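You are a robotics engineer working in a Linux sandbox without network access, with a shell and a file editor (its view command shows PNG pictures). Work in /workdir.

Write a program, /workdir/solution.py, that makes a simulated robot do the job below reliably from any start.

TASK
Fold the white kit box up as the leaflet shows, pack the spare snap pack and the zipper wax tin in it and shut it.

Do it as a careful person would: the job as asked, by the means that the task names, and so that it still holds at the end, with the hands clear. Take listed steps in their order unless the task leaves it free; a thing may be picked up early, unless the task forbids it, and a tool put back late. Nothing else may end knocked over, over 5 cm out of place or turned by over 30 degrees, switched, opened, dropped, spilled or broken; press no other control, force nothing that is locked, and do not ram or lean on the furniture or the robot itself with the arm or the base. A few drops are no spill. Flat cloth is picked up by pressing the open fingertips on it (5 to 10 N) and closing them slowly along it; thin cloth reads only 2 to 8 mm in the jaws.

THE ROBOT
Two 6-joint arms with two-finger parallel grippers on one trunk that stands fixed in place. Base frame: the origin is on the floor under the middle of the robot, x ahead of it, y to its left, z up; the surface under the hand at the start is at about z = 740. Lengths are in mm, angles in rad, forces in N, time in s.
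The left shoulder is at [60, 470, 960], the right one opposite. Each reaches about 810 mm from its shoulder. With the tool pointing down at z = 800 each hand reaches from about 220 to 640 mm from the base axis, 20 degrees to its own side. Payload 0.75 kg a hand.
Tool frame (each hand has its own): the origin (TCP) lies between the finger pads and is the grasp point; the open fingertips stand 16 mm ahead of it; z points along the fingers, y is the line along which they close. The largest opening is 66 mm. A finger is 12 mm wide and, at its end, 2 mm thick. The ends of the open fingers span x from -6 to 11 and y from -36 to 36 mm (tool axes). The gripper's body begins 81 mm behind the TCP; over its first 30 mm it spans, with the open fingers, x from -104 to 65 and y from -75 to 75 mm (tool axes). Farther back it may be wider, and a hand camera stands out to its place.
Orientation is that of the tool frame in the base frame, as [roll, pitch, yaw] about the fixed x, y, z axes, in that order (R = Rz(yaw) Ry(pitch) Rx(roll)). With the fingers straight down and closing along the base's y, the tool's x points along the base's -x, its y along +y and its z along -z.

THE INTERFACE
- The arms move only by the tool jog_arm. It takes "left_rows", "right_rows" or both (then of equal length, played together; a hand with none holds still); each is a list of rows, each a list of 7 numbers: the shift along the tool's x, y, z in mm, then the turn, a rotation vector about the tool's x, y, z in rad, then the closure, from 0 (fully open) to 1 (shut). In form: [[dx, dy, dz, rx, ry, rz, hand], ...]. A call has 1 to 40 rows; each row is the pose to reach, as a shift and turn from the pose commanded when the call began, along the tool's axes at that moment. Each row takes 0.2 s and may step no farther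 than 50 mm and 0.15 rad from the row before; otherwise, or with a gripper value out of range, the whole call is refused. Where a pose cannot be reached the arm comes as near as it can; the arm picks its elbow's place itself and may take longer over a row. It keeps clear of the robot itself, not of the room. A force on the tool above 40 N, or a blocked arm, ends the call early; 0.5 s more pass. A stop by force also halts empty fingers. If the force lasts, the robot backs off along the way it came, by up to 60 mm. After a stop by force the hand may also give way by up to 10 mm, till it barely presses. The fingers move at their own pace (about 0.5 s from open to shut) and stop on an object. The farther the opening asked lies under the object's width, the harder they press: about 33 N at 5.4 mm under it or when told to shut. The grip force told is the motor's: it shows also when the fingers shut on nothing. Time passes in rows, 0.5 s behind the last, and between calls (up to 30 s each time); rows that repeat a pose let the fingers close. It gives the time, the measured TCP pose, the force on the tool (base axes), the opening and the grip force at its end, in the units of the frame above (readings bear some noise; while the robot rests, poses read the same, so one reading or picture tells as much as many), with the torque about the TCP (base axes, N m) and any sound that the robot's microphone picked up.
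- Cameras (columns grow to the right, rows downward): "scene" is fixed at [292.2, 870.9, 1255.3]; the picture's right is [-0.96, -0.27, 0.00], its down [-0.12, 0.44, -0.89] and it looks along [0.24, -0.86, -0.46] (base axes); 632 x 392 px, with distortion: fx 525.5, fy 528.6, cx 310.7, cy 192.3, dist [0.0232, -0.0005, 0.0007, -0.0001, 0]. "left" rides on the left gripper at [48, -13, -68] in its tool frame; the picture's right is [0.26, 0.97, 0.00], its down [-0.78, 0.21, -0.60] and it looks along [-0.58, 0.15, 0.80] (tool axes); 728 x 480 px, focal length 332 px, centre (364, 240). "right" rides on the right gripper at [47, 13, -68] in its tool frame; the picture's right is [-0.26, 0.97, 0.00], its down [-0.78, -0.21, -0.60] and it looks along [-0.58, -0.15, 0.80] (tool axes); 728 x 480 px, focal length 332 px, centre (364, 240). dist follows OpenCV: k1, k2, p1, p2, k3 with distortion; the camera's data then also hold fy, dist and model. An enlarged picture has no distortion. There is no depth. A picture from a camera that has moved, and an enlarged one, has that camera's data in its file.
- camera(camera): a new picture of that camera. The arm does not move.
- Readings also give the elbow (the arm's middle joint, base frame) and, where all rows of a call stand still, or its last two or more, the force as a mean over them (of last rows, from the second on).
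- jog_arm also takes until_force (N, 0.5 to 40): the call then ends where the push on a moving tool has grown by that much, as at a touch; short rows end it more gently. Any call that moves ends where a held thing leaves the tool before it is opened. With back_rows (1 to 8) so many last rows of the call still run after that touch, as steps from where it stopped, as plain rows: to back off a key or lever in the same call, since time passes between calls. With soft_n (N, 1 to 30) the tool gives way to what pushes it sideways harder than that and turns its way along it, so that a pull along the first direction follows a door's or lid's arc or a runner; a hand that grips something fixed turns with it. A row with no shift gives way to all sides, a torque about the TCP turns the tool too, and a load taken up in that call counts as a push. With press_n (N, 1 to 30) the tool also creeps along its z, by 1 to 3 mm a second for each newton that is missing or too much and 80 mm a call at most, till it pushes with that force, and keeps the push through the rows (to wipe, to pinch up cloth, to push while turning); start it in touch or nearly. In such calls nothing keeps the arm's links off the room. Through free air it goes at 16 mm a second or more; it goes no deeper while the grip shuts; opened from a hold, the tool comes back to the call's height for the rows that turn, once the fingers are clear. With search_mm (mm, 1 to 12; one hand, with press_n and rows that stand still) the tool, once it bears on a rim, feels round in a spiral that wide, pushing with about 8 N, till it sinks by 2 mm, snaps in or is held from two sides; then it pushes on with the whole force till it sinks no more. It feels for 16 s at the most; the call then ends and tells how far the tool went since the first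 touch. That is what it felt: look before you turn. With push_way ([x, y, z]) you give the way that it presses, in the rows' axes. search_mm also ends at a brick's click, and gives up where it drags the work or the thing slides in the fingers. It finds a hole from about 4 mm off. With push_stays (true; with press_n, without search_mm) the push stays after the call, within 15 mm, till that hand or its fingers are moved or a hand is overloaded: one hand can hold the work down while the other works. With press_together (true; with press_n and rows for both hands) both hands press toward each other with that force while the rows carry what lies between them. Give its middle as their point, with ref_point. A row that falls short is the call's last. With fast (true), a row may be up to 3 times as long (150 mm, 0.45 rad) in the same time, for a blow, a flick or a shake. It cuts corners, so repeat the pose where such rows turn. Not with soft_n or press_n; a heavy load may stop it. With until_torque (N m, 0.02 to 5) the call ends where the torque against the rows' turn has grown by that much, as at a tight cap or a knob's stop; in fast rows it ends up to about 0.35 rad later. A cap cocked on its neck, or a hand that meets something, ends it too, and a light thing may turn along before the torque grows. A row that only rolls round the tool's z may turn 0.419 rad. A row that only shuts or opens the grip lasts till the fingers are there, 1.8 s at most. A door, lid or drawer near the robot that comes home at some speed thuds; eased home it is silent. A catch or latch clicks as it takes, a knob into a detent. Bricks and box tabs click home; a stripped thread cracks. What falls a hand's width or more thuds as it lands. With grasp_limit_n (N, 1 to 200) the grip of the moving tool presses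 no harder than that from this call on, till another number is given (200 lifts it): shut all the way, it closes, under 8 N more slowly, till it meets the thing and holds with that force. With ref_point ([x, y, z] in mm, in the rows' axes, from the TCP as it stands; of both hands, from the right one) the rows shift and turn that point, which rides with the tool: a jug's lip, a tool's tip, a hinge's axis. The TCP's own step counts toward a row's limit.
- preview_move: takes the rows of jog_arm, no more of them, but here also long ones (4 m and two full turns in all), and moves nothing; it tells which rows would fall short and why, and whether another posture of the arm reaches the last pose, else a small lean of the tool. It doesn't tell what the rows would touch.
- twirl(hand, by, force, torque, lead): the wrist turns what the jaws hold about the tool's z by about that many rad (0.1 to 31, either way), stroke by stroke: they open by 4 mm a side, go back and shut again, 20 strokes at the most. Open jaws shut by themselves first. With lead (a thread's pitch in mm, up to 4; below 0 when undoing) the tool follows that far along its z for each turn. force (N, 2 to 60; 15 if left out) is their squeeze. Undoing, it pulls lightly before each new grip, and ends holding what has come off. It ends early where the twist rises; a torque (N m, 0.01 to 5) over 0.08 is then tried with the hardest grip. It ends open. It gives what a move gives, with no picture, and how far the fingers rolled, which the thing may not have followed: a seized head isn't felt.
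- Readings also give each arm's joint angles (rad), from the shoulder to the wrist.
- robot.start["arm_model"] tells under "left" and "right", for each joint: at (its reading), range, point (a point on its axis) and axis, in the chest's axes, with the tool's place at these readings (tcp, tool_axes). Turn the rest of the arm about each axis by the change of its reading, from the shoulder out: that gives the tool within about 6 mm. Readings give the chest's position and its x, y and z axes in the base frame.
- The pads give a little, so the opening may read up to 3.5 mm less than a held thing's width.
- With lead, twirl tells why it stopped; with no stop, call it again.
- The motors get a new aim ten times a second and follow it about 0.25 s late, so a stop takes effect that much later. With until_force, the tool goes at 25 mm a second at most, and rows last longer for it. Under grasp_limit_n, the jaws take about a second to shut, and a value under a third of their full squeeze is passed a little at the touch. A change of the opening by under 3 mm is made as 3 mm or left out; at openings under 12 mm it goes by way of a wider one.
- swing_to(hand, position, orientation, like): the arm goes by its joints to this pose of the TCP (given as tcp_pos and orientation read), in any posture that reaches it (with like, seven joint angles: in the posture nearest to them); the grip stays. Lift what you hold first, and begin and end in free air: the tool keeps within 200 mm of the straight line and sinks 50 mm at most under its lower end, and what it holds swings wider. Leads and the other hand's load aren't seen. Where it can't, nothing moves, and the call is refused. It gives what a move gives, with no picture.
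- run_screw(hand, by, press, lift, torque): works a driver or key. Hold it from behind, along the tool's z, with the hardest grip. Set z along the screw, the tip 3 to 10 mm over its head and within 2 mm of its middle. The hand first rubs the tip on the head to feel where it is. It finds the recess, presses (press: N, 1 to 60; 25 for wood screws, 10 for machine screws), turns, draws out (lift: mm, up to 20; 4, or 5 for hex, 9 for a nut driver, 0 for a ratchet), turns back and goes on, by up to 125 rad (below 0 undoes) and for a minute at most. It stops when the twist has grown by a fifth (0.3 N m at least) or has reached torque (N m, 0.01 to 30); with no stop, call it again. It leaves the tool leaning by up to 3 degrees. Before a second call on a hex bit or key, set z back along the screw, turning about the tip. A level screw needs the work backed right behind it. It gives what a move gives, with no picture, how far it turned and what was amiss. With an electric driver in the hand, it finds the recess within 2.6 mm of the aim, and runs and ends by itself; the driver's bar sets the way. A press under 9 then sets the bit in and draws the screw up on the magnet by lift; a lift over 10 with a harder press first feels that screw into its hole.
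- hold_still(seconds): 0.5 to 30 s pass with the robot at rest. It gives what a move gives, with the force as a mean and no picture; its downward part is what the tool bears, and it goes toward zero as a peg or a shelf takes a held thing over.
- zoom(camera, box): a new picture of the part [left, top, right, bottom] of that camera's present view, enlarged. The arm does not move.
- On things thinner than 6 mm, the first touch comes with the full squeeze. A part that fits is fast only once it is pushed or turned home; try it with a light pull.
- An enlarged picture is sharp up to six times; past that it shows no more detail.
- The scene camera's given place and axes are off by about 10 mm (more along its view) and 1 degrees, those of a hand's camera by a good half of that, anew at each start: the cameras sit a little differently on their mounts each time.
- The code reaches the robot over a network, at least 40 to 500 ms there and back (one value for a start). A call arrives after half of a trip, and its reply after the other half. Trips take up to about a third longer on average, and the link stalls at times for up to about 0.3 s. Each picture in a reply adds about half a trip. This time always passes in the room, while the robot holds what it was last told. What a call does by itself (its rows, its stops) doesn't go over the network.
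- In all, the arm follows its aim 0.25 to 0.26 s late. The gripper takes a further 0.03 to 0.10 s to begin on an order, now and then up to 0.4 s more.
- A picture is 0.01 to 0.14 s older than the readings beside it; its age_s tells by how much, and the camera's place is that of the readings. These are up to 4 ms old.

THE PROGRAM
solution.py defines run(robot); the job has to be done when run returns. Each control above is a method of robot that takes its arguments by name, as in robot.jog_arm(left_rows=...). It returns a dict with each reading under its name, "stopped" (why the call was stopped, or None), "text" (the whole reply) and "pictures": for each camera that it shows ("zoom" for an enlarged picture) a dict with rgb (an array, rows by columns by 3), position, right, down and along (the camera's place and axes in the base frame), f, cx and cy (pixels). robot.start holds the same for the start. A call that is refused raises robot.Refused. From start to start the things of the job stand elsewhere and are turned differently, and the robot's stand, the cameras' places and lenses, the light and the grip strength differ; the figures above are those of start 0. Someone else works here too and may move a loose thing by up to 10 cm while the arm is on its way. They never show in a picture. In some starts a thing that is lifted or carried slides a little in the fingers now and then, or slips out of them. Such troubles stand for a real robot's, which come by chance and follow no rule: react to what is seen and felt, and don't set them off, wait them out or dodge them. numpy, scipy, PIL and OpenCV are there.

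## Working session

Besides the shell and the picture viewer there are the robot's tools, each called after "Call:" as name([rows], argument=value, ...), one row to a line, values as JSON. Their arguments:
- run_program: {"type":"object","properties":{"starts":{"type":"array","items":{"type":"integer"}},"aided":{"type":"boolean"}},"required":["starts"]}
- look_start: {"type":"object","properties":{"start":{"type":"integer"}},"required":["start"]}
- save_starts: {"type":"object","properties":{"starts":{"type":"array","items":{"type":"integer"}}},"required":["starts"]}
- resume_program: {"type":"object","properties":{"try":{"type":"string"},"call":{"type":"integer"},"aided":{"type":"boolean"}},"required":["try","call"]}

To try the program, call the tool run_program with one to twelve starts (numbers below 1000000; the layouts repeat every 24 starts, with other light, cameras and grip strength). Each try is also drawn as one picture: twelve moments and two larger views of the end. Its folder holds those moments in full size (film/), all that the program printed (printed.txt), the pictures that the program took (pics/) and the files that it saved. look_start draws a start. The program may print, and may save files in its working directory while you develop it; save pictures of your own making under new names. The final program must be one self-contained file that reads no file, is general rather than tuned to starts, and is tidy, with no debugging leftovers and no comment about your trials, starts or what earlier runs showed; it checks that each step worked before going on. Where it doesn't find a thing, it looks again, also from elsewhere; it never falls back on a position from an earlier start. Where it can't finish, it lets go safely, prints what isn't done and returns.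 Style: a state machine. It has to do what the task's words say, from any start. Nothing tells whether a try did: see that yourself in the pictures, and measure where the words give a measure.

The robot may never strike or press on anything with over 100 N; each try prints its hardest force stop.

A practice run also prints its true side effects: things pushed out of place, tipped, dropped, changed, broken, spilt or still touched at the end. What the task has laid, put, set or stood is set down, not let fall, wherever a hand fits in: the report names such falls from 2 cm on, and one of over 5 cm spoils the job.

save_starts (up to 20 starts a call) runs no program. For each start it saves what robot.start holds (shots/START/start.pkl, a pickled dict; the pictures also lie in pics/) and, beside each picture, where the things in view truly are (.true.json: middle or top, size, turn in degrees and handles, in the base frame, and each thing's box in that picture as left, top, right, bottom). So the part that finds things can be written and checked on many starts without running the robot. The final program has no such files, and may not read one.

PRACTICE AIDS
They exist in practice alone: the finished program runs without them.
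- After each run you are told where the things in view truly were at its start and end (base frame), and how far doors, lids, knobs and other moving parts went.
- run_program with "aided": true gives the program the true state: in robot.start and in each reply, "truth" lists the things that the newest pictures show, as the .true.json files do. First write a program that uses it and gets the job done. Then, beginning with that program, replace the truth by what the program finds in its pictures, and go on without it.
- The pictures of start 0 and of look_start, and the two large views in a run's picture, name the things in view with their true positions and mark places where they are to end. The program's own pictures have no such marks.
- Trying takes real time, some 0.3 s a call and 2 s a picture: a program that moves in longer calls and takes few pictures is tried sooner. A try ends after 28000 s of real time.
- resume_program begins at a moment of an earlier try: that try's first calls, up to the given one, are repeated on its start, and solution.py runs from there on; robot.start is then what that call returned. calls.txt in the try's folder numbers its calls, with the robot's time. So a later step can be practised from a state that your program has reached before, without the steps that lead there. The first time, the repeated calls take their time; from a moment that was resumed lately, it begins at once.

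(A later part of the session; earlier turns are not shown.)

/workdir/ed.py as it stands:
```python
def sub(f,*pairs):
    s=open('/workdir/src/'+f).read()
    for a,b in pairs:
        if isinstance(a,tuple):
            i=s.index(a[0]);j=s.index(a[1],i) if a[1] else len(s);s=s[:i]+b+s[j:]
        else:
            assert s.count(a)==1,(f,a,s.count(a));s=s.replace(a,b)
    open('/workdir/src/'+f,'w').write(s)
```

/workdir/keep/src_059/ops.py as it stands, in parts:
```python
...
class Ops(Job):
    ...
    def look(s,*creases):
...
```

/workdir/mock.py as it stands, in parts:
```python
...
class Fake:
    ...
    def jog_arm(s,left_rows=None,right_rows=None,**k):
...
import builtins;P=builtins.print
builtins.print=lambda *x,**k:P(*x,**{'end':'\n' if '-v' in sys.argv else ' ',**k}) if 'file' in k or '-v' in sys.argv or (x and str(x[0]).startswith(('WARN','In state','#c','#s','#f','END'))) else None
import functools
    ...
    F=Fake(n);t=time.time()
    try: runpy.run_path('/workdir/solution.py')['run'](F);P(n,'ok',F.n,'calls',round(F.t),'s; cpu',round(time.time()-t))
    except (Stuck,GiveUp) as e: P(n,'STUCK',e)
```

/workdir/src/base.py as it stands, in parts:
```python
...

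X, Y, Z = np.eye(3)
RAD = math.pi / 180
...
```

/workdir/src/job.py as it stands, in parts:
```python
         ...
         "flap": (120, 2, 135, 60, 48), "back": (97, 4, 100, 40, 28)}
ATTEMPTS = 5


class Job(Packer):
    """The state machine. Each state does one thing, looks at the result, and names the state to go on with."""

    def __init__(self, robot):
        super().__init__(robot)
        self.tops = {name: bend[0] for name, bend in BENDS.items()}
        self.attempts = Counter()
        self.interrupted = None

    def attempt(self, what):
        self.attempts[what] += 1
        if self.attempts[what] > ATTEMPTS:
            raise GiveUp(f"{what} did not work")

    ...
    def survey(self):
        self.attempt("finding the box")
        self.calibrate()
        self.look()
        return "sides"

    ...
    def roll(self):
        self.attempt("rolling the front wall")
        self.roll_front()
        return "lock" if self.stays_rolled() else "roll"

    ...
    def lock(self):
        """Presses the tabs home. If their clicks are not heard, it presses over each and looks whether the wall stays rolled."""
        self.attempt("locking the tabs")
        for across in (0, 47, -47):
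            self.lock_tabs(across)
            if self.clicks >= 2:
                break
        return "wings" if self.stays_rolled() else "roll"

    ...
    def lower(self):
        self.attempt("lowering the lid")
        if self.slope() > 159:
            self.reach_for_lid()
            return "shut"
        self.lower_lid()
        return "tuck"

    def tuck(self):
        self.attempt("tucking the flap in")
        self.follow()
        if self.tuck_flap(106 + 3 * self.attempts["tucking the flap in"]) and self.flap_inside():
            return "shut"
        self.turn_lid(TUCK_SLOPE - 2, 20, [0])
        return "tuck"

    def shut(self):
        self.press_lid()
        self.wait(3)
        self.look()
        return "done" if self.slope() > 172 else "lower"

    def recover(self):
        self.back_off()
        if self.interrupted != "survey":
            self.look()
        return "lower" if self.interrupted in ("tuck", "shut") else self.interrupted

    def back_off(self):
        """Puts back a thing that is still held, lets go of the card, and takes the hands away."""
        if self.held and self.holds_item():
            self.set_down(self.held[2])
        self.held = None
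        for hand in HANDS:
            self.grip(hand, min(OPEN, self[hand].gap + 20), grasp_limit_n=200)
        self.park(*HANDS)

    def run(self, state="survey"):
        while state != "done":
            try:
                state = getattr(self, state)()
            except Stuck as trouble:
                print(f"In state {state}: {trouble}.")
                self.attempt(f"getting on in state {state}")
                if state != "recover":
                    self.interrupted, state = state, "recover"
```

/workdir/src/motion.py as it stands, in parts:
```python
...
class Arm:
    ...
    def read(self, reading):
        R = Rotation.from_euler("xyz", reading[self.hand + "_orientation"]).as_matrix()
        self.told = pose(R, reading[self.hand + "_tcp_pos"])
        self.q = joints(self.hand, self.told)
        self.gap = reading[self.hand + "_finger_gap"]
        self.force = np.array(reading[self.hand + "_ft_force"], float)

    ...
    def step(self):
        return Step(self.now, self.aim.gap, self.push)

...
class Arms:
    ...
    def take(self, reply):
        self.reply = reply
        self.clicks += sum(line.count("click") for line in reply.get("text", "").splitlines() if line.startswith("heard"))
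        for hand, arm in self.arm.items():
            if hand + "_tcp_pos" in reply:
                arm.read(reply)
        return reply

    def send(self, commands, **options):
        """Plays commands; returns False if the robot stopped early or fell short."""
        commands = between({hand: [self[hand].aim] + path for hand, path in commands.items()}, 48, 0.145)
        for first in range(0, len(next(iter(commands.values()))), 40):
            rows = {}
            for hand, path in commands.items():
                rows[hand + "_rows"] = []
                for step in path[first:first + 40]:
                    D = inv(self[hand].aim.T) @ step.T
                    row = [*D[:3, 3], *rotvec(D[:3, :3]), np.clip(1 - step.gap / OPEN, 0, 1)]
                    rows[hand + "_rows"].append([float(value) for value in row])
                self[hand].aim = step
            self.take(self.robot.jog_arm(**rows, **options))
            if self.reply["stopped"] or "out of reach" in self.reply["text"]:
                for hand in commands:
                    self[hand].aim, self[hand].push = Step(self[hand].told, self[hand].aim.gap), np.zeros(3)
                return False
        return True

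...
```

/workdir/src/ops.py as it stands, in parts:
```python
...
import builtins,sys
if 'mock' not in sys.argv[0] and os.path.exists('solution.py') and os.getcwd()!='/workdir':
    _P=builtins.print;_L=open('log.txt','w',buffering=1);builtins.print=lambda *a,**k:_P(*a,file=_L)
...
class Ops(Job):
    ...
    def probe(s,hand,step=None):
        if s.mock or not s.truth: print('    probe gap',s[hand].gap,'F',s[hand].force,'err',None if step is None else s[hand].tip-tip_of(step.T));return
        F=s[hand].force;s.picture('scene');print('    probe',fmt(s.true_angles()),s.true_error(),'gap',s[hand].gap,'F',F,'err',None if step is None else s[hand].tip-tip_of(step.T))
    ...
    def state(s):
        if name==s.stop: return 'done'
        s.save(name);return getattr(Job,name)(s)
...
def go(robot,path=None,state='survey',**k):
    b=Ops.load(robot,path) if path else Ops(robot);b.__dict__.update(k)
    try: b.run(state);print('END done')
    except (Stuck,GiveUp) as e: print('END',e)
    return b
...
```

```bash
cd /workdir && cat src/card.py src/space.py src/room.py src/things.py
```

```text
from base import *
# ---8<---
# ---------------------------------------------------------------- the box

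TABLE = 740.0
HALF_CARD = 1.4
SLOTS = [[(a, -62.3), (a, -57.6), (b, -57.6), (b, -62.3)] for a, b in ((29.5, 65.7), (-65.7, -29.5))]


def mirrored(half):
    """Closes an outline given for u >= 0, from the front to the back."""
    return list(half) + [(-u, v) for u, v in reversed(half)]


def blank_panels():
    """The flat blank as name: (parent, point on the crease, axis of the fold, outline).

    u runs across the blank, v from the front wall toward the lid, both from the middle of the floor.
    """
    panels = {
        "floor": (None, None, None, mirrored([(86.5, -66.65), (86.5, 66.65)])),
        "front": ("floor", (0, -66.65), (-1, 0), mirrored([(87.8, -121.65), (87.8, -66.65)])),
        "top": ("front", (0, -121.65), (-1, 0), mirrored([(83.6, -128.35), (83.6, -121.65)])),
        "inner": ("top", (0, -128.35), (-1, 0), mirrored([(80.3, -180.3), (83.6, -128.35)])),
        "back": ("floor", (0, 66.65), (1, 0), mirrored([(85.1, 66.65), (85.1, 121.65)])),
        "lid": ("back", (0, 121.65), (1, 0), mirrored([(82.6, 121.65), (82.6, 244.9)])),
        "flap": ("lid", (0, 244.9), (1, 0), mirrored([(77, 244.9), (65.7, 290.7)])),
    }
    ear = [(89.4, 63.2), (139.7, 63.2), (139.7, 102), (129.8, 122), (89.4, 122)]
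    wing = [(82 + 47.3 * k / 5, 126.5 + 52.5 * (k / 5) ** 2) for k in range(6)] + [(129.2, 219.2), (82, 237.4)]
    for s in (-1, 1):
        def side(points, w=1):
            return [(s * u, w * v) for u, v in points][::s * w]
        panels["side", s] = ("floor", (s * 86.5, 0), (0, -s),
                             side([(86.5, -63.2), (141.5, -63.2), (141.5, 63.2), (86.5, 63.2)]))
        for w in (-1, 1):
            panels["ear", s, w] = (("side", s), (s * 114, w * 63.2), (w, 0), side(ear, w))
        panels["wing", s] = ("lid", (s * 82, 0), (0, -s), side(wing))
        panels["tab", s] = ("inner", None, None, side([(31.8, -183.1), (63.2, -183.1), (65, -180.3), (30, -180.3)]))
    return panels


PANELS = blank_panels()
CREASES = [name for name, panel in PANELS.items() if panel[1]]


def lift(points, w=0.0):
    points = np.asarray(points, float)
    return np.concatenate([points, np.full(points.shape[:-1] + (1,), w)], -1)


def sides_of(outline):
    """The corners of a convex outline, the length and direction of its sides and their outward normals."""
    corners = np.array(outline, float)
    along = np.roll(corners, -1, 0) - corners
    length = np.linalg.norm(along, axis=1)
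    along /= length[:, None]
    return corners, length, along, np.column_stack([along[:, 1], -along[:, 0]])


SIDES = {name: sides_of(panel[3]) for name, panel in PANELS.items()}


def within(name, points, margin=0.0):
    corners, _, _, normal = SIDES[name]
    return (points[..., :2] @ normal.T - (corners * normal).sum(1)).max(-1) < margin


def carried_by(crease):
    return [crease] + [n for name, panel in PANELS.items() if panel[0] == crease for n in carried_by(name)]


class Box:
    """Where the box lies (its floor's middle, on the table) and how far each crease is folded, in degrees."""

    def __init__(self, T, angles=None):
        self.T = T
        self.angles = dict.fromkeys(CREASES, 0.0) | (angles or {})

    @staticmethod
    def at(x, y, yaw, angles=None):
        return Box(pose(rot(Z * yaw * RAD), [x, y, TABLE]), angles)

    @property
    def yaw(self):
        return math.atan2(self.T[1, 0], self.T[0, 0]) / RAD

    def bent(self, angles):
        return Box(self.T, self.angles | angles)

    def level(self):
        return Box.at(*self.T[:2, 3], self.yaw, self.angles)

    def point(self, u, v, height=0.0):
        return apply(self.T, [u, v, height])

    def frames(self):
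        """For each panel, the transform from the flat blank's coordinates to the room."""
        frames = {None: self.T @ pose(p=Z * HALF_CARD)}
        for name, (parent, point, axis, _) in PANELS.items():
            frames[name] = frames[parent]
            if point and self.angles[name]:
                frames[name] = frames[parent] @ turn_about(lift(point), lift(axis) * self.angles[name] * RAD)
        del frames[None]
        return frames

    def corners(self):
        return np.vstack([apply(T, lift(SIDES[name][0])) for name, T in self.frames().items()])

    def flat_spots(self):
        """Places for a fingertip on the panels that lie on the table, where it bears on little else."""
        spots = {"floor": [(55, -35), (60, 45)], "front": [(65, -95)], "inner": [(60, -150)], "back": [(62, 95)],
                 "lid": [(62, 145), (62, 222)], "flap": [(48, 266)]}
        spots = {name: [(s * u, v) for u, v in places for s in (-1, 1)] for name, places in spots.items()}
        for s in (-1, 1):
            spots |= {("side", s): [(s * 114, 0)], ("ear", s, -1): [(s * 112, -92)], ("ear", s, 1): [(s * 112, 92)],
                      ("wing", s): [(s * 104, 195)]}
        frames = self.frames()
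        return [spot for name, places in spots.items() for spot in places
                if frames[name][2, 2] > 0.998 and apply(frames[name], lift(spot))[2] < TABLE + 5]


def first_hit(frames, eye, points):
    """For rays from the eye through the points: the index of the first panel met, or -1, and how far beyond the point."""
    nearest, index = np.full(len(points), np.inf), np.full(len(points), -1)
    for k, (name, T) in enumerate(frames.items()):
        origin, way = apply(inv(T), eye), (points - eye) @ T[:3, :3]
        far = (math.copysign(HALF_CARD, origin[2]) - origin[2]) / np.where(way[:, 2] == 0, 1e-9, way[:, 2])
        hit = (far > 0) & (far < nearest) & within(name, origin + far[:, None] * way, 0.1)
        nearest[hit], index[hit] = far[hit], k
    return index, (nearest - 1) * np.linalg.norm(points - eye, axis=1)
from calib import *
from scipy.spatial import ConvexHull
import functools, itertools
# ---8<---
# ---------------------------------------------------------------- the hands' shape and the room they need

STAND = (188.0, 842.0)


def block(*spans):
    return np.array(list(itertools.product(*spans)), float)


def thinned(points, cell):
    return points[np.unique(np.round(points / cell), axis=0, return_index=True)[1]]


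@functools.cache
def hand_shape(hand, gap):
    """A hand as convex parts, in its tool frame: points on their surface, and the planes of each."""
    finger = np.vstack([block(x, y, [TIP - depth]) for depth, x, y in (
        (0, (-3, 8), (0, 2)), (62, (-26, 30), (4.5, 26)), (72, (-26, 30), (5, 27.5)), (97, (-18, 22), (6, 27.5)))])
    eye = MOUNT[hand][1, 3]
    parts = [(finger + Y * gap / 2) * [1, s, 1] for s in (-1, 1)] + [
        block((-20, 22), (-75, 75), (-103, -75)), block((-35, 35), (-45, 45), (-104, -96)),
        block((40, 66), (eye - 13, eye + 13), (-90, -63)), block((-38, 25), (-28, 28), (-230, -104)),
        np.vstack([block((-108, -60), (-22, 22), (-135, -90)), block((-60, -20), (-12, 12), (-150, -125))])]
    points, planes = [], []
    for part in parts:
        hull = ConvexHull(part)
        planes.append(np.unique(hull.equations.round(4), axis=0).astype("f4"))
        for a, b, c in part[hull.simplices]:
            n = int(max(map(np.linalg.norm, (b - a, c - a, c - b))) / 8) + 1
            points += [a + (b - a) * i / n + (c - a) * j / n for i in range(n + 1) for j in range(n + 1 - i)]
    return np.vstack(parts + [thinned(np.array(points), 10)]), planes


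def hand_points(hand, step):
    return apply(step.T, hand_shape(hand, 6 * round(step.gap / 6))[0])


def clearance(hand, step, points):
    """About how far the points are from the hand, up to 40 mm."""
    T = inv(step.T).astype("f4")
    x, y, z = points = T[:3, :3] @ points.T.astype("f4") + T[:3, 3:]
    points = points[:, (np.abs(x + 20) < 130) & (np.abs(y) < 115) & (np.abs(z + 105) < 165)]
    parts = hand_shape(hand, 6 * round(step.gap / 6))[1]
    return float(min((planes[:, :3] @ points + planes[:, 3:]).max(0).min(initial=40) for planes in parts))


def arm_line(hand, step):
    """Points on the middle line of the forearm and the wrist."""
    _, points, T = chain(hand, joints(hand, step.T))
    return np.vstack([np.linspace(points[2], points[4], 10), np.linspace(points[4], apply(T, -110 * Z), 4)])


class Sweep:
    """The room that an arm passes through, and other points for the other arm to keep away from."""

    def __init__(self, hand, steps, *others):
        self.hand = OTHER[hand]
        steps = steps[:1] + between({hand: steps}, 20, 0.2)[hand]
        self.points = np.vstack([thinned(np.vstack([hand_points(hand, step) for step in steps]), 9), *others])
        self.line = thinned(np.vstack([arm_line(hand, step) for step in steps]), 15)

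    def leaves(self, step):
        """The room that is left to the other arm at a step."""
        apart = np.linalg.norm(arm_line(self.hand, step)[:, None] - self.line, axis=-1).min()
        return min(apart - 100, clearance(self.hand, step, self.points))


def panel_points(name):
    corners, lengths, along, _ = SIDES[name]
    rim = [corner + t * d for corner, length, t in zip(corners, lengths, along) for d in np.arange(0, length, 5)]
    face = grid(*(np.arange(low + 5, high, 10) for low, high in zip(corners.min(0), corners.max(0))), 0).reshape(-1, 3)
    return np.vstack([lift(rim), face[within(name, face)]])


PANEL_POINTS = {name: panel_points(name) for name in PANELS}


def card_points(box, without=()):
    return np.vstack([apply(T, PANEL_POINTS[name]) for name, T in box.frames().items() if name not in without])


def standing(box, without=()):
    """Points on the parts of the box that rise from the table."""
    points = card_points(box, without)
    return points[points[:, 2] > TABLE + 8]


def pointing(heading, pitch, roll):
    """The tool's axes when it points along the heading, pitch degrees downward; at roll 0 its camera is underneath."""
    return rot(Z * heading * RAD) @ rot(Y * (90 + pitch) * RAD) @ rot(Z * roll * RAD)


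def holding(R, local, point):
    """The pose with axes R that brings a point of the tool to a point in the room."""
    return pose(R, np.asarray(point, float) - R @ np.asarray(local, float))


def fingertip(R, point):
    """The shut fingers, resting with their lowest corner at the point's height."""
    low = (block((-3, 8), (-2, 2), [0]) @ R.T)
    return Step(holding(R, TIP * Z + R.T @ low[low[:, 2] < low[:, 2].min() + 0.6].mean(0), point), 0.0)


def blade(R, point, behind, gap=OPEN):
    """The open hand with the tip of one finger at the point: the one that lies toward behind."""
    return Step(holding(R, [2.5, math.copysign(gap / 2 + 1, R[:, 1] @ behind), TIP], point), gap)


def heading_of(vector):
    return math.atan2(vector[1], vector[0]) / RAD
from space import *
from scipy import ndimage
# ---8<---
# ---------------------------------------------------------------- the table


def borders(view, box):
    """Where the table's colour ends in a view: rows of x, y, the way to the table, and how pale it is beyond."""
    cell = 2.5
    points = grid(*(box.point(0, 50)[k] + np.arange(-420, 420, cell) for k in (0, 1)), TABLE)
    colours, seen = view.colours(points)
    seen &= points[..., 0] > STAND[0] + 15
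    if view.camera in HANDS:
        seen &= colours.max(-1) > 0.33 * view.white
    flat = apply(inv(box.T), points)
    card = np.any([within(name, flat, 6) for name in PANELS], 0)
    logs = np.log(colours + 8)
    look = np.stack([logs[..., 0] - logs[..., 2], logs[..., 0] - logs[..., 1], logs.mean(-1)], -1)
    around = ndimage.binary_dilation(card, iterations=20) & ~card & seen & (colours.max(-1) > 0.33 * view.white)
    if around.sum() < 200:
        return np.empty((0, 5))
    unlike = look - np.median(look[around], 0)
    wood = np.exp(-0.5 * ((unlike / [0.2, 0.12, 0.45]) ** 2).sum(-1))
    slopes = np.array([ndimage.gaussian_filter(look / [0.1, 0.06, 0.15], (1, 1, 0), order) for order in ((1, 0, 0), (0, 1, 0))])
    strength = np.linalg.norm(slopes, axis=(0, 3))
    i, j = np.nonzero((strength > 0.35) & ndimage.binary_erosion(seen & ~card, iterations=4))
    way = np.array([ndimage.gaussian_filter(wood, 1.5, order)[i, j] for order in ((1, 0), (0, 1))])
    way /= np.linalg.norm(way, axis=0) + 1e-9

    def beside(image, cells):
        return map_coordinates(image, np.array([i, j]) + cells * way, order=1)
    crest = (strength[i, j] >= beside(strength, 1)) & (strength[i, j] > beside(strength, -1))
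    keep = crest & (beside(wood, 3) > 0.4) & (beside(wood, 3) > beside(wood, -3) + 0.15)
    pale = (beside(unlike[..., 0], -3) < -0.15) & (beside(logs[..., 2], -3) > beside(logs[..., 2], 3) + 0.25)
    return np.column_stack([points[i, j, :2], way.T, pale])[keep]


def straight_line(marks, angles, middle, nearest, farthest):
    """The direction across the line that most of the marks lie on, and those marks."""
    best = (np.array([1.0, 0.0]), marks[:0])
    for angle in angles:
        way = np.array([math.cos(angle * RAD), math.sin(angle * RAD)])
        facing = marks[marks[:, 2:4] @ way > 0.9]
        distance = (middle - facing[:, :2]) @ way
        counts, bounds = np.histogram(distance, np.arange(nearest, farthest, 2.0))
        on = np.abs(distance - bounds[np.convolve(counts, [1, 2, 1], "same").argmax()] - 1) < 3
        if on.sum() > len(best[1]):
            best = (way, facing[on])
    return best


class Room:
    """The free strip of the table, between its near edge and whatever stands at its back."""

    def __init__(self, views, box):
        found, middle = [borders(view, box) for view in views], box.point(0, 50)[:2]
        if not self.find_edge(np.vstack(found), middle, np.arange(-70, 70.1, 0.5), 30):
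            raise Stuck("the table's edge is not to be seen")
        # From outside the table its side face shows too, and passes for more of the top.
        from_above = [marks for marks, view in zip(found, views) if self.depth(view.eye[:3, 3]) > -30]
        self.find_edge(np.vstack(from_above + [found[0][:0]]), middle, heading_of(self.inward) + np.arange(-2, 2.1, 0.5), 100)
        marks = np.vstack(found)
        _, at_back = straight_line(marks[marks[:, 4] > 0], heading_of(-self.inward) + np.arange(-12, 13), middle, 110, 400)
        self.back = np.percentile(self.depth(at_back), 3) if len(at_back) > 25 else self.depth(middle) + 250

    def find_edge(self, marks, middle, angles, least):
        way, on_edge = straight_line(marks, angles, middle, 30, 330)
        if len(on_edge) >= least:
            across = np.linalg.svd(on_edge[:, :2] - on_edge[:, :2].mean(0), full_matrices=False)[2][1]
            self.inward = across * np.sign(across @ way)
            self.edge = (on_edge[:, :2] @ self.inward).mean()
        return len(on_edge) >= least

    def depth(self, points):
        """How far in from the table's edge the points lie."""
        return np.asarray(points)[..., :2] @ self.inward - self.edge
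from room import *
# ---8<---
# ---------------------------------------------------------------- the things to pack

THICKNESS = 18.0


class Item:
    """A flat thing to pack. tint weighs a picture's log colours so that its own colour comes to more than 1."""

    def __init__(self, name, length, width, tint, across):
        self.name, self.width, self.tint, self.across = name, width, np.array(tint), across
        self.round = length == width
        turns = np.arange(20) * math.pi / 10
        outline = np.column_stack([np.cos(turns), np.sin(turns)]) if self.round else block((-1, 1), (-1, 1))
        self.corners = np.vstack([lift(outline * [length / 2, width / 2], z) for z in (0, THICKNESS)])
        self.T = None
        self.seen = self.put = self.packed = False

    def points(self):
        return np.vstack([apply(self.T, self.corners * [scale, scale, 1]) for scale in (1, 0.5)])

    def grasps(self):
        """Poses of the tool in the thing's frame, each with the turns that the thing may then have in the box."""
        for lean, turn in itertools.product((0, 10, -10, 20, -20, 30, -30), range(0, 360, 30 if self.round else 180)):
            yield holding(pointing(turn, 90 + lean, 0), [2.5, 0, TIP], Z * (4 + abs(lean) / 10)), (-turn, 180 - turn)

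    def blobs(self, view, room):
        """Places on the table where the view has a patch of the thing's colour that is not too large for it."""
        mask = (np.log(view.smooth + 8) @ self.tint > 1).astype("u1")
        _, _, stats, centres = cv2.connectedComponentsWithStats(cv2.morphologyEx(mask, cv2.MORPH_CLOSE, np.ones((3, 3))))
        for area, centre in zip(stats[1:, cv2.CC_STAT_AREA], centres[1:]):
            ray = view.eye[:3, :3] @ np.r_[(centre - view.centre) / view.focus, 1]
            far = (TABLE + THICKNESS / 2 - view.eye[2, 3]) / min(ray[2], -1e-6)
            point = view.eye[:3, 3] + far * ray
            if 120 < area * (far / view.focus[0]) ** 2 < 7000 and 0 < room.depth(point) < room.back + 150 and abs(point[1]) < 750:
                yield point[:2]

    def fit(self, view, T, mm=14):
        """The pose near T at which the thing's outline suits the view best, and the share of the outline that is seen."""
        ring = apply(T, lift([(55 * math.cos(a), 55 * math.sin(a)) for a in np.arange(0, 6.28, 0.1)]))
        colours, seen = view.colours(ring[None])
        if seen.sum() < 10:
            return 0.0, T
        unlike = np.log(view.smooth + 8) - np.log(np.median(colours[seen], 0) + 8)
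        shade = np.tanh(1.5 * np.linalg.norm(unlike - 0.75 * unlike.mean(-1, keepdims=True), axis=-1))
        shade[(view.hidden > 0) & (np.log(view.smooth + 8) @ self.tint < 0.7) & (view.camera in HANDS)] = np.nan
        scale = view.focus[0] / np.linalg.norm(T[:3, 3] - view.eye[:3, 3])
        prior, gone = np.diag([15, 15, 0.1, 0.001, 0.001, 0.001 if self.round else 0.5]) ** 2, np.zeros(6)
        for reach in [max(3, scale * mm * k) for k in (1, 0.7, 0.5, 0.3, 0.2, 0.15, 0.15)]:
            corners = apply(T, self.corners)
            rim = corners[cv2.convexHull(view.project(corners).astype("f4"), returnPoints=False)[:, 0]]
            pieces = [(a + (b - a) * t, unit(b - a)) for a, b in zip(rim, np.roll(rim, -1, 0))
                      for t in np.linspace(0, 1, math.ceil(np.linalg.norm(b - a) / 4) + 2)[1:-1]]
            points, along = map(np.array, zip(*pieces))
            _, found, off, worth = find_edges(view, shade, points, along, points - corners.mean(0), reach)
            J = np.hstack([worth, np.cross(points - T[:3, 3], worth)])
            step, _ = robust_step(J[found], off[found], reach, np.linalg.inv(prior), gone)
            T, gone = nudged(T, step), gone + step
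        return (found & (np.abs(off) < max(1, 1.5 * scale))).mean(), T

    def locate(self, view, place, height=0.0):
        """Fits the thing near a place, however it is turned."""
        away, best = unit(place - view.eye[:2, 3]), (0.0, None)
        for farther, turn in itertools.product((0, 16), [0] if self.round else range(0, 180, 30)):
            T = pose(rot(Z * turn * RAD), [*(place + farther * away), TABLE + height])
            best = max(best, self.fit(view, T), key=lambda fit: fit[0])
            if best[0] > 0.9:
                break
        return best


def kit():
    return [Item("spare snap pack", 68, 46, (-2.2, 0, 2.2), -31), Item("zipper wax tin", 50, 50, (0, 1.4, -1.4), 38)]
```

```bash
cd /workdir && cat src/sight.py src/calib.py
```

```text
from motion import *
from card import *
from scipy.ndimage import map_coordinates
from scipy.optimize import least_squares
# ---8<---
# ---------------------------------------------------------------- pictures

MOUNT = {hand: pose(axes([-0.5766, e * 0.1527, 0.8026], x=[e * 0.256, 0.9666, 0]), [47.6, -e * 12.65, -67])
         for hand, e in zip(HANDS, (1, -1))}
FINGER_OUTLINE = np.array([[16.2, 9.2, -14], [8.15, 2, 16], [8.15, 0, 16], [-1.25, -0.2, 16], [-12.4, 3, -14]])


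class View:
    """A picture without distortion. told is its camera's pose as the robot gave it, eye the best one known."""

    def __init__(self, picture, camera, tool=None):
        self.camera, self.tool = camera, tool
        self.focus = np.array([picture["f"], picture.get("fy", picture["f"])], float)
        self.centre = np.array([picture["cx"], picture["cy"]], float)
        self.rgb = np.asarray(picture["rgb"])
        if picture.get("dist") is not None:
            lens = np.array([[self.focus[0], 0, self.centre[0]], [0, self.focus[1], self.centre[1]], [0, 0, 1]])
            self.rgb = cv2.undistort(self.rgb, lens, np.array(picture["dist"], float))
        R = Rotation.from_matrix(np.column_stack([picture["right"], picture["down"], picture["along"]])).as_matrix()
        self.eye = self.told = pose(R, picture["position"])
        self.size = np.array(self.rgb.shape[1::-1])
        self.smooth = cv2.GaussianBlur(self.rgb.astype("f4"), (0, 0), 0.8)
        self.white = np.percentile(self.smooth[..., 2], 92)
        dark = (self.smooth.max(-1) < 0.33 * self.white).astype("u1")
        self.hidden = cv2.dilate(cv2.morphologyEx(dark, cv2.MORPH_OPEN, np.ones((9, 9))), np.ones((9, 9)))
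        red, _, blue = self.smooth.transpose(2, 0, 1)
        self.pallor = (blue - 0.6 * red * np.median((blue / (red + 1))[blue >= self.white])) / (0.4 * self.white)
        self.shade = np.where(self.hidden, np.nan, self.pallor)

    def project(self, points):
        q = apply(inv(self.eye), points)
        return np.where(q[..., 2:] > 20, self.centre + self.focus * q[..., :2] / np.maximum(q[..., 2:], 20), -1e4)

    def holds(self, pixels, margin=3):
        return ((pixels > margin) & (pixels < self.size - 1 - margin)).all(-1)

    def colours(self, points):
        """The colours seen at a grid of points, and which of them lie in the picture."""
        pixels = self.project(points).astype("f4")
        return cv2.remap(self.smooth, pixels[..., 0], pixels[..., 1], cv2.INTER_LINEAR), self.holds(pixels)


def grid(xs, ys, z):
    return lift(np.stack(np.meshgrid(xs, ys, indexing="ij"), -1), z)


def skew(v):
    return np.array([[0, -v[2], v[1]], [v[2], 0, -v[0]], [-v[1], v[0], 0]])


def spread(arm, mm, rad):
    """Covariance of a shift and turn about the origin, for a doubt of mm and rad about the point at arm."""
    carry = np.block([[np.eye(3), skew(arm)], [np.zeros((3, 3)), np.eye(3)]])
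    return carry @ np.diag(np.r_[np.ones(3) * mm, np.ones(3) * rad] ** 2) @ carry.T


def nudged(T, step):
    return pose(rot(step[3:6]) @ T[:3, :3], T[:3, 3] + step[:3])


def offset(A, B):
    """The shift and turn that take pose B to pose A."""
    return np.r_[A[:3, 3] - B[:3, 3], rotvec(A[:3, :3] @ B[:3, :3].T)]


def find_edges(view, shade, points, along, outward, reach):
    """Looks across model edges, up to reach pixels, for the steepest fall of shade toward their outside.

    Gives where one was found, how many pixels off it is, and the pixels that a shift of each point is worth.
    """
    pixels = view.project(points)
    tangent = view.project(points + 0.1 * along) - pixels
    normal = np.column_stack([tangent[:, 1], -tangent[:, 0]]) / (np.linalg.norm(tangent, axis=1)[:, None] + 1e-9)
    normal *= np.sign((normal * (view.project(points + 0.1 * outward) - pixels)).sum(1))[:, None]
    steps = np.arange(-reach - 2, reach + 2.1, 0.5)
    lines = (pixels[:, None] + normal[:, None] * steps[:, None]).transpose(2, 0, 1)[::-1]
    profile = map_coordinates(shade, lines, order=1, cval=np.nan)
    fall, steps = np.nan_to_num(profile[:, :-4] - profile[:, 4:]), steps[2:-2]
    rows = np.arange(len(points))
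    best = np.argmax(fall * np.exp(-0.5 * (steps / (0.8 * reach)) ** 2), 1).clip(1, len(steps) - 2)
    for _ in range(2):
        best = (best - 1 + np.argmax([fall[rows, best + k] for k in (-1, 0, 1)], 0)).clip(1, len(steps) - 2)
    before, peak, after = (fall[rows, best + k] for k in (-1, 0, 1))
    off = steps[best] + 0.5 * (0.5 * (before - after) / np.minimum(before - 2 * peak + after, -1e-6)).clip(-1, 1)
    q = apply(inv(view.eye), points)
    depth = np.maximum(q[:, 2:], 20)
    worth = np.column_stack([normal, -(normal * q[:, :2]).sum(1) / depth[:, 0]]) * view.focus[0] / depth
    seen = view.holds(pixels) & np.isfinite(profile[:, len(steps) // 2 + 2])
    return seen, seen & (peak > 0.11) & (before > 0) & (after > 0), off, worth @ view.eye[:3, :3].T


def robust_step(J, off, reach, prior, gone):
    """The step that best explains the offsets, given the prior information and the way gone so far."""
    step, noise = np.zeros(len(gone)), max(reach, 3) / 2
    for _ in range(8):
        weight = 1 / (1 + ((off - J @ step) / (0.4 * noise)) ** 2) ** 2 / noise ** 2
        information = J.T @ (J * weight[:, None])
        step = np.linalg.solve(information + prior, J.T @ (weight * off) - prior @ gone)
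    return step, information


def edge_samples():
    """Points along all edges of the panels, as rows of panel index, u, v, direction and outward normal."""
    rows = []
    outlines = [(k, SIDES[name]) for k, name in enumerate(PANELS)]
    for k, (corners, lengths, along, normal) in outlines + [(0, sides_of(slot)) for slot in SLOTS]:
        for corner, length, t, n in zip(corners, lengths, along, normal):
            rows += [[k, *(corner + t * d), *t, *n] for d in np.arange(2, length - 1.9, 3.5)]
    return np.array(rows)


SAMPLES = edge_samples()
IN_SLOT = (SAMPLES[:, 0] == 0) & (np.abs(SAMPLES[:, 1:3]) < [66, 63]).all(1)
CUT = ~np.any([within(name, SAMPLES[:, 1:3] + 0.5 * SAMPLES[:, 5:7]) for name in PANELS], 0)


def outline_of(box, eye):
    """Edge points of the box where the eye should see white card end: at the background, or at a brown cut edge."""
    frames = box.frames()
    owner = SAMPLES[:, 0].astype(int)
    T = np.array(list(frames.values()))[owner]
    middle, along, outward = (np.einsum("nij,nj->ni", T[:, :3, :2], SAMPLES[:, k:k + 2]) for k in (1, 3, 5))
    middle += T[:, :3, 3]
    sight = (eye - middle) / np.linalg.norm(eye - middle, axis=1)[:, None]
    front = T[:, :3, 2] * np.sign((sight * T[:, :3, 2]).sum(1))[:, None]
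    near, far = middle + HALF_CARD * front, middle - HALF_CARD * front
    index, beyond = first_hit(frames, eye, np.vstack([near - outward, near + 0.6 * outward, near + 2 * outward, far - front]))
    (inside, next_to, outside, behind), beyond = index.reshape(4, -1), beyond.reshape(4, -1)
    brown = CUT & ((sight * outward).sum(1) > 0.45) & (beyond[1] > 0)
    first = (inside == owner) & (IN_SLOT & (box.angles["top"] < 45) | brown | (next_to < 0) & (outside < 0))
    second = brown & (behind >= 0) & (beyond[3] > 4)
    return (frames, np.r_[owner[first], owner[second]], np.vstack([near[first], far[second]]),
            np.vstack([along[first], along[second]]), np.vstack([outward[first], front[second]]))


def edges_in(view, box, mm):
    """The box's outline in a view, matched to the edges within mm of it. Offsets count in thirds of that reach."""
    frames, owner, points, along, outward = outline_of(box, view.eye[:3, 3])
    reach = max(3, mm * view.focus[0] / np.linalg.norm(box.T[:3, 3] - view.eye[:3, 3]))
    seen, found, off, worth = find_edges(view, view.shade, points, along, outward, reach)
    return frames, owner[seen], points[seen], found[seen], off[seen] * 3 / reach, worth[seen] * 3 / reach


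class Fit:
    """Fits the box to the edges in some views.

    doubt is the covariance of its pose, loose that of creases in degrees, and shake that of a camera's aim in rad.
    """

    def __init__(self, views, box, doubt, loose=None, mm=25, shake=1e-5):
        loose, views = loose or {}, [copy.copy(view) for view in views]
        aims = 6 + len(loose)
        prior = np.diag(np.r_[np.zeros(6), [(d * RAD) ** -2 for d in loose.values()], [shake ** -2] * 3 * len(views)])
        prior[:6, :6] = np.linalg.inv(doubt)
        moved = [[k for k, name in enumerate(PANELS) if name in carried_by(crease)] for crease in loose]
        gone = np.zeros(len(prior))
        for mm in [mm * 0.72 ** k for k in range(12) if mm * 0.72 ** k > 2] + [2, 2]:
            rows, offsets, matched = [], [], []
            for k, view in enumerate(views):
                frames, owner, points, found, off, worth = edges_in(view, box, mm)
                J = np.zeros((len(points), len(prior)))
                J[:, :6] = np.hstack([worth, np.cross(points - box.T[:3, 3], worth)])
                for column, (crease, panels) in enumerate(zip(loose, moved), 6):
                    T, (_, point, axis, _) = frames[crease], PANELS[crease]
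                    swing = np.cross(T[:3, :2] @ axis, points - apply(T, lift(point)))
                    J[:, column] = (worth * swing).sum(1) * np.isin(owner, panels)
                J[:, aims + 3 * k:aims + 3 * k + 3] = np.cross(worth, points - view.eye[:3, 3])
                rows.append(J[found])
                offsets.append(off[found])
                matched.append(found & (np.abs(off) < 1.5))
            step, self.information = robust_step(np.vstack(rows), np.concatenate(offsets), 3, prior, gone)
            gone += step
            box = Box(nudged(box.T, step), box.angles | {c: box.angles[c] + d / RAD for c, d in zip(loose, step[6:])})
            for view, turn in zip(views, step[aims:].reshape(-1, 3)):
                view.eye = nudged(view.eye, np.r_[np.zeros(3), turn])
        self.views, self.box = views, box
        self.count, self.expected = np.concatenate(matched).sum(), sum(map(len, matched))
        self.share = self.count / (self.expected + 1)


def agreement(views, box):
    """The edge points that are seen where the box should have them, less a share of those that are not."""
    score = 0.0
    for view in views:
        _, _, _, found, off, _ = edges_in(view, box, 3)
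        score += (1.6 * found * np.exp(-0.5 * (off / 1.5) ** 2) - 0.6).sum()
    return score


def fit_fingers(views, gap):
    """Where a hand's fingers show up in its camera: the tool's pose as seen, and the information on it."""
    view = copy.copy(views[0])
    view.eye = MOUNT[view.camera]
    shade = -np.percentile([v.smooth.mean(-1) / v.white for v in views], 80, axis=0)
    points, along, outward = [], [], []
    for s in (-1, 1):
        corners = (FINGER_OUTLINE + Y * gap / 2) * [1, s, 1]
        for a, b in zip(corners, corners[1:]):
            for d in np.arange(1, np.linalg.norm(b - a) - 0.9, 1.2):
                points.append(a + unit(b - a) * d)
                along.append(unit(b - a))
                outward.append(unit(points[-1] - (corners[0] + corners[-1] + 2 * corners[2] + corners[3]) / 5))
    points, along, outward = map(np.array, (points, along, outward))
    T, gone, prior = np.eye(4), np.zeros(6), np.linalg.inv(spread(view.eye[:3, 3], 7, 0.007))
    for reach in (70, 55, 40, 28, 18, 12, 8, 5, 3, 3):
        seen, found, off, worth = find_edges(view, shade, apply(T, points), along, outward, reach)
        J = np.hstack([worth, np.cross(apply(T, points) - T[:3, 3], worth)])
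        step, information = robust_step(J[found], off[found], reach, prior, gone)
        T, gone = nudged(T, step), gone + step
    return T, information, (found & (np.abs(off) < 2)).mean()


def search_box(view, box, reach, turn):
    """Likely places of the box, up to reach mm and turn degrees from its given one, by its shape as seen on the table."""
    cell, half = 5.0, 80
    xs, ys = (middle + np.arange(-reach - half * cell, reach + half * cell + 1, cell) for middle in box.T[:2, 3])
    colours, seen = view.colours(grid(xs, ys, TABLE))
    seen &= colours.max(-1) > 0.2 * view.white
    pale = np.log(colours[..., 2] + 10) * 2 - np.log(colours[..., 0] + 10)
    wood = seen & (colours[..., 0] > 1.25 * colours[..., 2])
    pale = np.where(seen, (pale - np.median(pale[wood if wood.any() else seen])).clip(0, 0.9), 0.4).astype("f4")
    eye, found = view.eye[:3, 3], []
    for yaw in box.yaw + np.arange(-turn, turn, 6):
        card = np.zeros((2 * half + 1,) * 2, "u1")
        for name, T in Box.at(*box.T[:2, 3], yaw, box.angles).frames().items():
            corners = apply(T, lift(SIDES[name][0]))
            shadow = eye + (corners - eye) * ((TABLE - eye[2]) / (corners[:, 2:] - eye[2])) - box.T[:3, 3]
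            cv2.fillConvexPoly(card, np.round(shadow[:, 1::-1] / cell + half).astype("i4"), 1)
        rim = cv2.dilate(card, np.ones((9, 9))) - card
        border = card - cv2.erode(card, np.ones((9, 9)))
        shape = 0.5 * card / card.sum() + 0.5 * border / border.sum() - rim / rim.sum()
        score = cv2.matchTemplate(pale, shape.astype("f4"), cv2.TM_CCORR)
        i, j = np.unravel_index(score.argmax(), score.shape)
        found.append((score.max(), xs[i + half], ys[j + half], yaw))
    peaks = [b for a, b, c in zip(found[-1:] + found, found, found[1:] + found) if b[0] >= max(a[0], c[0])]
    return [Box.at(*place, box.angles) for _, *place in sorted(peaks, reverse=True)]


# The angles that each kind of crease can come to rest at.
RANGES = {"side": (0, 110), "ear": (-45, 120), "front": (0, 92), "top": (0, 100), "inner": (0, 105), "wing": (0, 125),
          "flap": (0, 115), "back": (0, 92), "lid": (0, 100)}
ON_TABLE = np.diag([20, 20, 0.3, 0.002, 0.002, 0.1]) ** 2


def kind(name):
    return name if isinstance(name, str) else name[0]


def track(views, guesses, creases):
    """Fits the box near the best of the guesses. The given creases may be at any angle, the others have hardly changed."""
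    def fit(box, mm):
        loose = {crease: 1.5 for crease, angle in box.angles.items() if angle and crease not in ("top", "inner")}
        found = Fit(views, box, ON_TABLE, loose | dict.fromkeys(creases, 6), mm, 0.003)
        return agreement(found.views, found.box), found
    score, best = max((fit(box, 20) for box in guesses), key=lambda option: option[0])
    for crease in creases * min(2, len(creases)):
        angles = np.arange(*RANGES[kind(crease)], 3.0)
        others = [best.box.bent({crease: angle}) for angle in angles if abs(angle - best.box.angles[crease]) > 8]
        rough, other = max(((agreement(best.views, box), box) for box in others), key=lambda option: option[0])
        if rough > score - 15:
            more, found = fit(other, 6)
            if more > score + 20:
                score, best = more, found
    return best


def find_again(views, box):
    """The best fit of a box that is not where it was thought to be."""
    guesses = [guess for view in views for guess in search_box(view, box, 250, 85)[:3]]
    fits = [Fit(views, guess, ON_TABLE * 4, mm=30, shake=0.003) for guess in guesses]
    return max(fits, key=lambda fit: fit.count * fit.share)
from sight import *
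# ---8<---
# ---------------------------------------------------------------- calibration

JOINT_DOUBT = np.array([0.018, 0.018, 0.022, 0.04, 0.04, 0.04])
MOUNT_DOUBT = np.array([6, 6, 6, 0.006, 0.006, 0.006])
SCENE_DOUBT = np.array([12, 12, 12, 0.018, 0.018, 0.018])
PLACE_DOUBT = np.array([300, 300, 60])


def whitener(information, extra):
    weak = np.diag([1e-4] * 3 + [1.0] * 3)
    return np.linalg.cholesky(np.linalg.inv(np.linalg.inv(information[:6, :6] + weak) + extra)).T


class Calibration:
    """Finds the joints' offsets and the cameras' true places from views of the flat blank and of the fingers."""

    def __init__(self, scene):
        self.scene = scene.told
        self.doubt = np.concatenate([JOINT_DOUBT, MOUNT_DOUBT] * 2 + [SCENE_DOUBT])
        self.errors = np.zeros(30)
        self.fits, self.fingers = [], {}

    def offsets(self, hand, errors=None):
        """The errors of a hand's joint readings and of its camera's mount."""
        errors = self.errors if errors is None else errors
        return errors[:24].reshape(2, 2, 6)[HANDS.index(hand)]

    def eye(self, view, errors=None):
        errors = self.errors if errors is None else errors
        if view.camera == "scene":
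            return nudged(self.scene, errors[24:30]) @ inv(self.scene) @ view.told
        joint, mount = self.offsets(view.camera, errors)
        return forward(view.camera, view.tool + joint) @ nudged(MOUNT[view.camera], mount)

    def solve(self, box):
        """Uses the fits, which all show the blank lying near the given place, and gives its true place."""
        views = [fit.views[0] for fit in self.fits]
        weights = [whitener(fit.information, spread(view.eye[:3, 3] - fit.box.T[:3, 3], 0.8, 0.003)
                            * (0.02 if view.camera == "scene" else 1)) for fit, view in zip(self.fits, views)]
        fingers = [(hand, T, whitener(information, spread(np.zeros(3), 0.5, 0.02)))
                   for hand, (T, information) in self.fingers.items()]
        guess = np.r_[box.T[:2, 3], box.yaw]

        def misfit(x):
            errors, T = x[:30] * self.doubt, Box.at(*(guess + x[30:] * PLACE_DOUBT)).T
            parts = [x]
            for fit, view, W in zip(self.fits, views, weights):
                parts.append(W @ offset(view.eye @ inv(self.eye(view, errors)) @ T, fit.box.T))
            for hand, seen, W in fingers:
                parts.append(W @ offset(MOUNT[hand] @ inv(nudged(MOUNT[hand], self.offsets(hand, errors)[1])), seen))
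            return np.concatenate(parts)
        x = least_squares(misfit, np.r_[self.errors / self.doubt, np.zeros(3)], method="lm").x
        result = least_squares(misfit, x, loss="soft_l1", f_scale=2, max_nfev=6)
        self.errors = result.x[:30] * self.doubt
        self.misfits = np.linalg.norm(result.fun[33:].reshape(-1, 6), axis=1)
        return Box.at(*(guess + result.x[30:] * PLACE_DOUBT))
```

```bash
cd /workdir && python - <<'E'
from ed import sub
sub('motion.py',
("""                    rows[hand + "_rows"].append([float(value) for value in row])
                self[hand].aim = step
            self.take(self.robot.jog_arm(**rows, **options))
""","""                    rows[hand + "_rows"].append([float(value) for value in row])
            self.take(self.robot.jog_arm(**rows, **options))
            for hand, path in commands.items():
                self[hand].aim = path[:first + 40][-1]
"""))
sub('job.py',
("ATTEMPTS = 5\n",'''ATTEMPTS = 5
# The states that do the job, in their order, and what each does.
STEPS = {"survey": "finding the box", "sides": "raising the sides", "ears": "turning the ears in", "front": "raising the front wall",
         "roll": "rolling the front wall in", "lock": "locking its tabs", "wings": "folding the lid's wings",
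         "flap": "folding the lid's flap", "back": "raising the back wall", "pack": "packing the snap pack and the tin",
         "lower": "lowering the lid", "tuck": "tucking the flap in", "shut": "pressing the lid shut"}
'''),
("        self.interrupted = None\n",'        self.state = "survey"\n'),
('self.attempt("finding the box")','self.attempt(STEPS["survey"])'),
('self.attempt("rolling the front wall")','self.attempt(STEPS["roll"])'),
('self.attempt("locking the tabs")','self.attempt(STEPS["lock"])'),
('self.attempt("lowering the lid")','self.attempt(STEPS["lower"])'),
('self.attempt("tucking the flap in")','self.attempt(STEPS["tuck"])'),
('self.attempts["tucking the flap in"]','self.attempts[STEPS["tuck"]]'),
(("    def recover(self):","    def back_off"),'''    def recover(self):
        self.back_off()
        if self.state != "survey":
            self.look()
        return "lower" if self.state in ("tuck", "shut") else self.state

'''),
(("    def run(self, state",None),'''    def run(self):
        """Goes from state to state. After a trouble it takes the hands away, looks, and takes the state up again."""
        troubled = False
        while self.state != "done":
            try:
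                self.state, troubled = self.recover() if troubled else getattr(self, self.state)(), False
            except (Stuck, ValueError, self.robot.Refused) as trouble:
                print(f"While {STEPS[self.state]}: {trouble}.")
                self.attempt(f"getting on with {STEPS[self.state]}")
                troubled = True

    def give_up(self, reason):
        left = list(STEPS.values())[list(STEPS).index(self.state):]
        print(f"Giving up, as {reason}. Not done: {', '.join(left)}.")
        try:
            self.back_off()
        except (Stuck, self.robot.Refused) as trouble:
            print(f"The hands are not clear: {trouble}.")


def run(robot):
    job = Job(robot)
    try:
        job.run()
        print("The box is folded, packed and shut.")
    except GiveUp as reason:
        job.give_up(reason)
'''))
sub('ops.py',("    try: b.run(state);print('END done')","    b.state=state\n    try: b.run();print('END done')"))
E
sed -i "s/'In state'/'While'/" mock.py
cat > build.py <<'E'
"""python build.py [out]: the one-file program"""
import re,sys
HEAD='''"""Folds the white kit box from its flat blank, packs the snap pack and the wax tin in it and shuts it.

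The program keeps a model of the box (where it lies, and the angle of each crease) and fits it to the edges in its pictures
after every step. The flat blank first serves as a target to calibrate the arms and the cameras. One hand then holds the
card down while the other bends a panel past its place, so that the crease sets. The state machine is the class Job, at the end.
"""
import copy
import functools
import itertools
import math
from collections import Counter

import cv2
import numpy as np
from scipy import ndimage
from scipy.ndimage import map_coordinates
from scipy.optimize import least_squares
from scipy.spatial import ConvexHull
from scipy.spatial.transform import Rotation

'''
parts=[]
for m in 'base motion card sight calib space room things rig craft pack job'.split():
    s=open(f'/workdir/src/{m}.py').read()
    s=s[s.index('X, Y, Z = '):] if m=='base' else s.split('# ---8<---\n')[1]
    s=re.sub(r';self\.probe\([^\n]*\)','',s);s=re.sub(r'(?m)^ *self\.probe\([^\n]*\)\n','',s)
    parts.append(s.strip('\n')+'\n')
out=HEAD+'\n\n'.join(parts)
assert 'probe(' not in out
open(sys.argv[1] if sys.argv[1:] else '/workdir/solution.py','w').write(out)
compile(out,'solution.py','exec');print(out.count('\n'),'lines; longest',max(map(len,out.splitlines())))
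E
cat > dev.sh <<'E'
cat > /workdir/solution.py <<'F'
import sys; sys.path.insert(0,'/workdir/src')
from ops import *
def run(robot):
    go(robot)
F
E
sh dev.sh; python mock.py 3; python build.py; python -m pyflakes solution.py 2>&1 | head; python -c "import solution"; cp solution.py keep/solution_070.py; cp -r src keep/src_070
```

```text
#slide [308.2  50. ] -90 #carry [312.2  20. ] -8 #carry [436.2   0. ] 90 #carry [378.2 -50. ] 20 END done 3 ok 342 calls 808 s; cpu 15
2147 lines; longest 146
python3.13: No module named pyflakes
```

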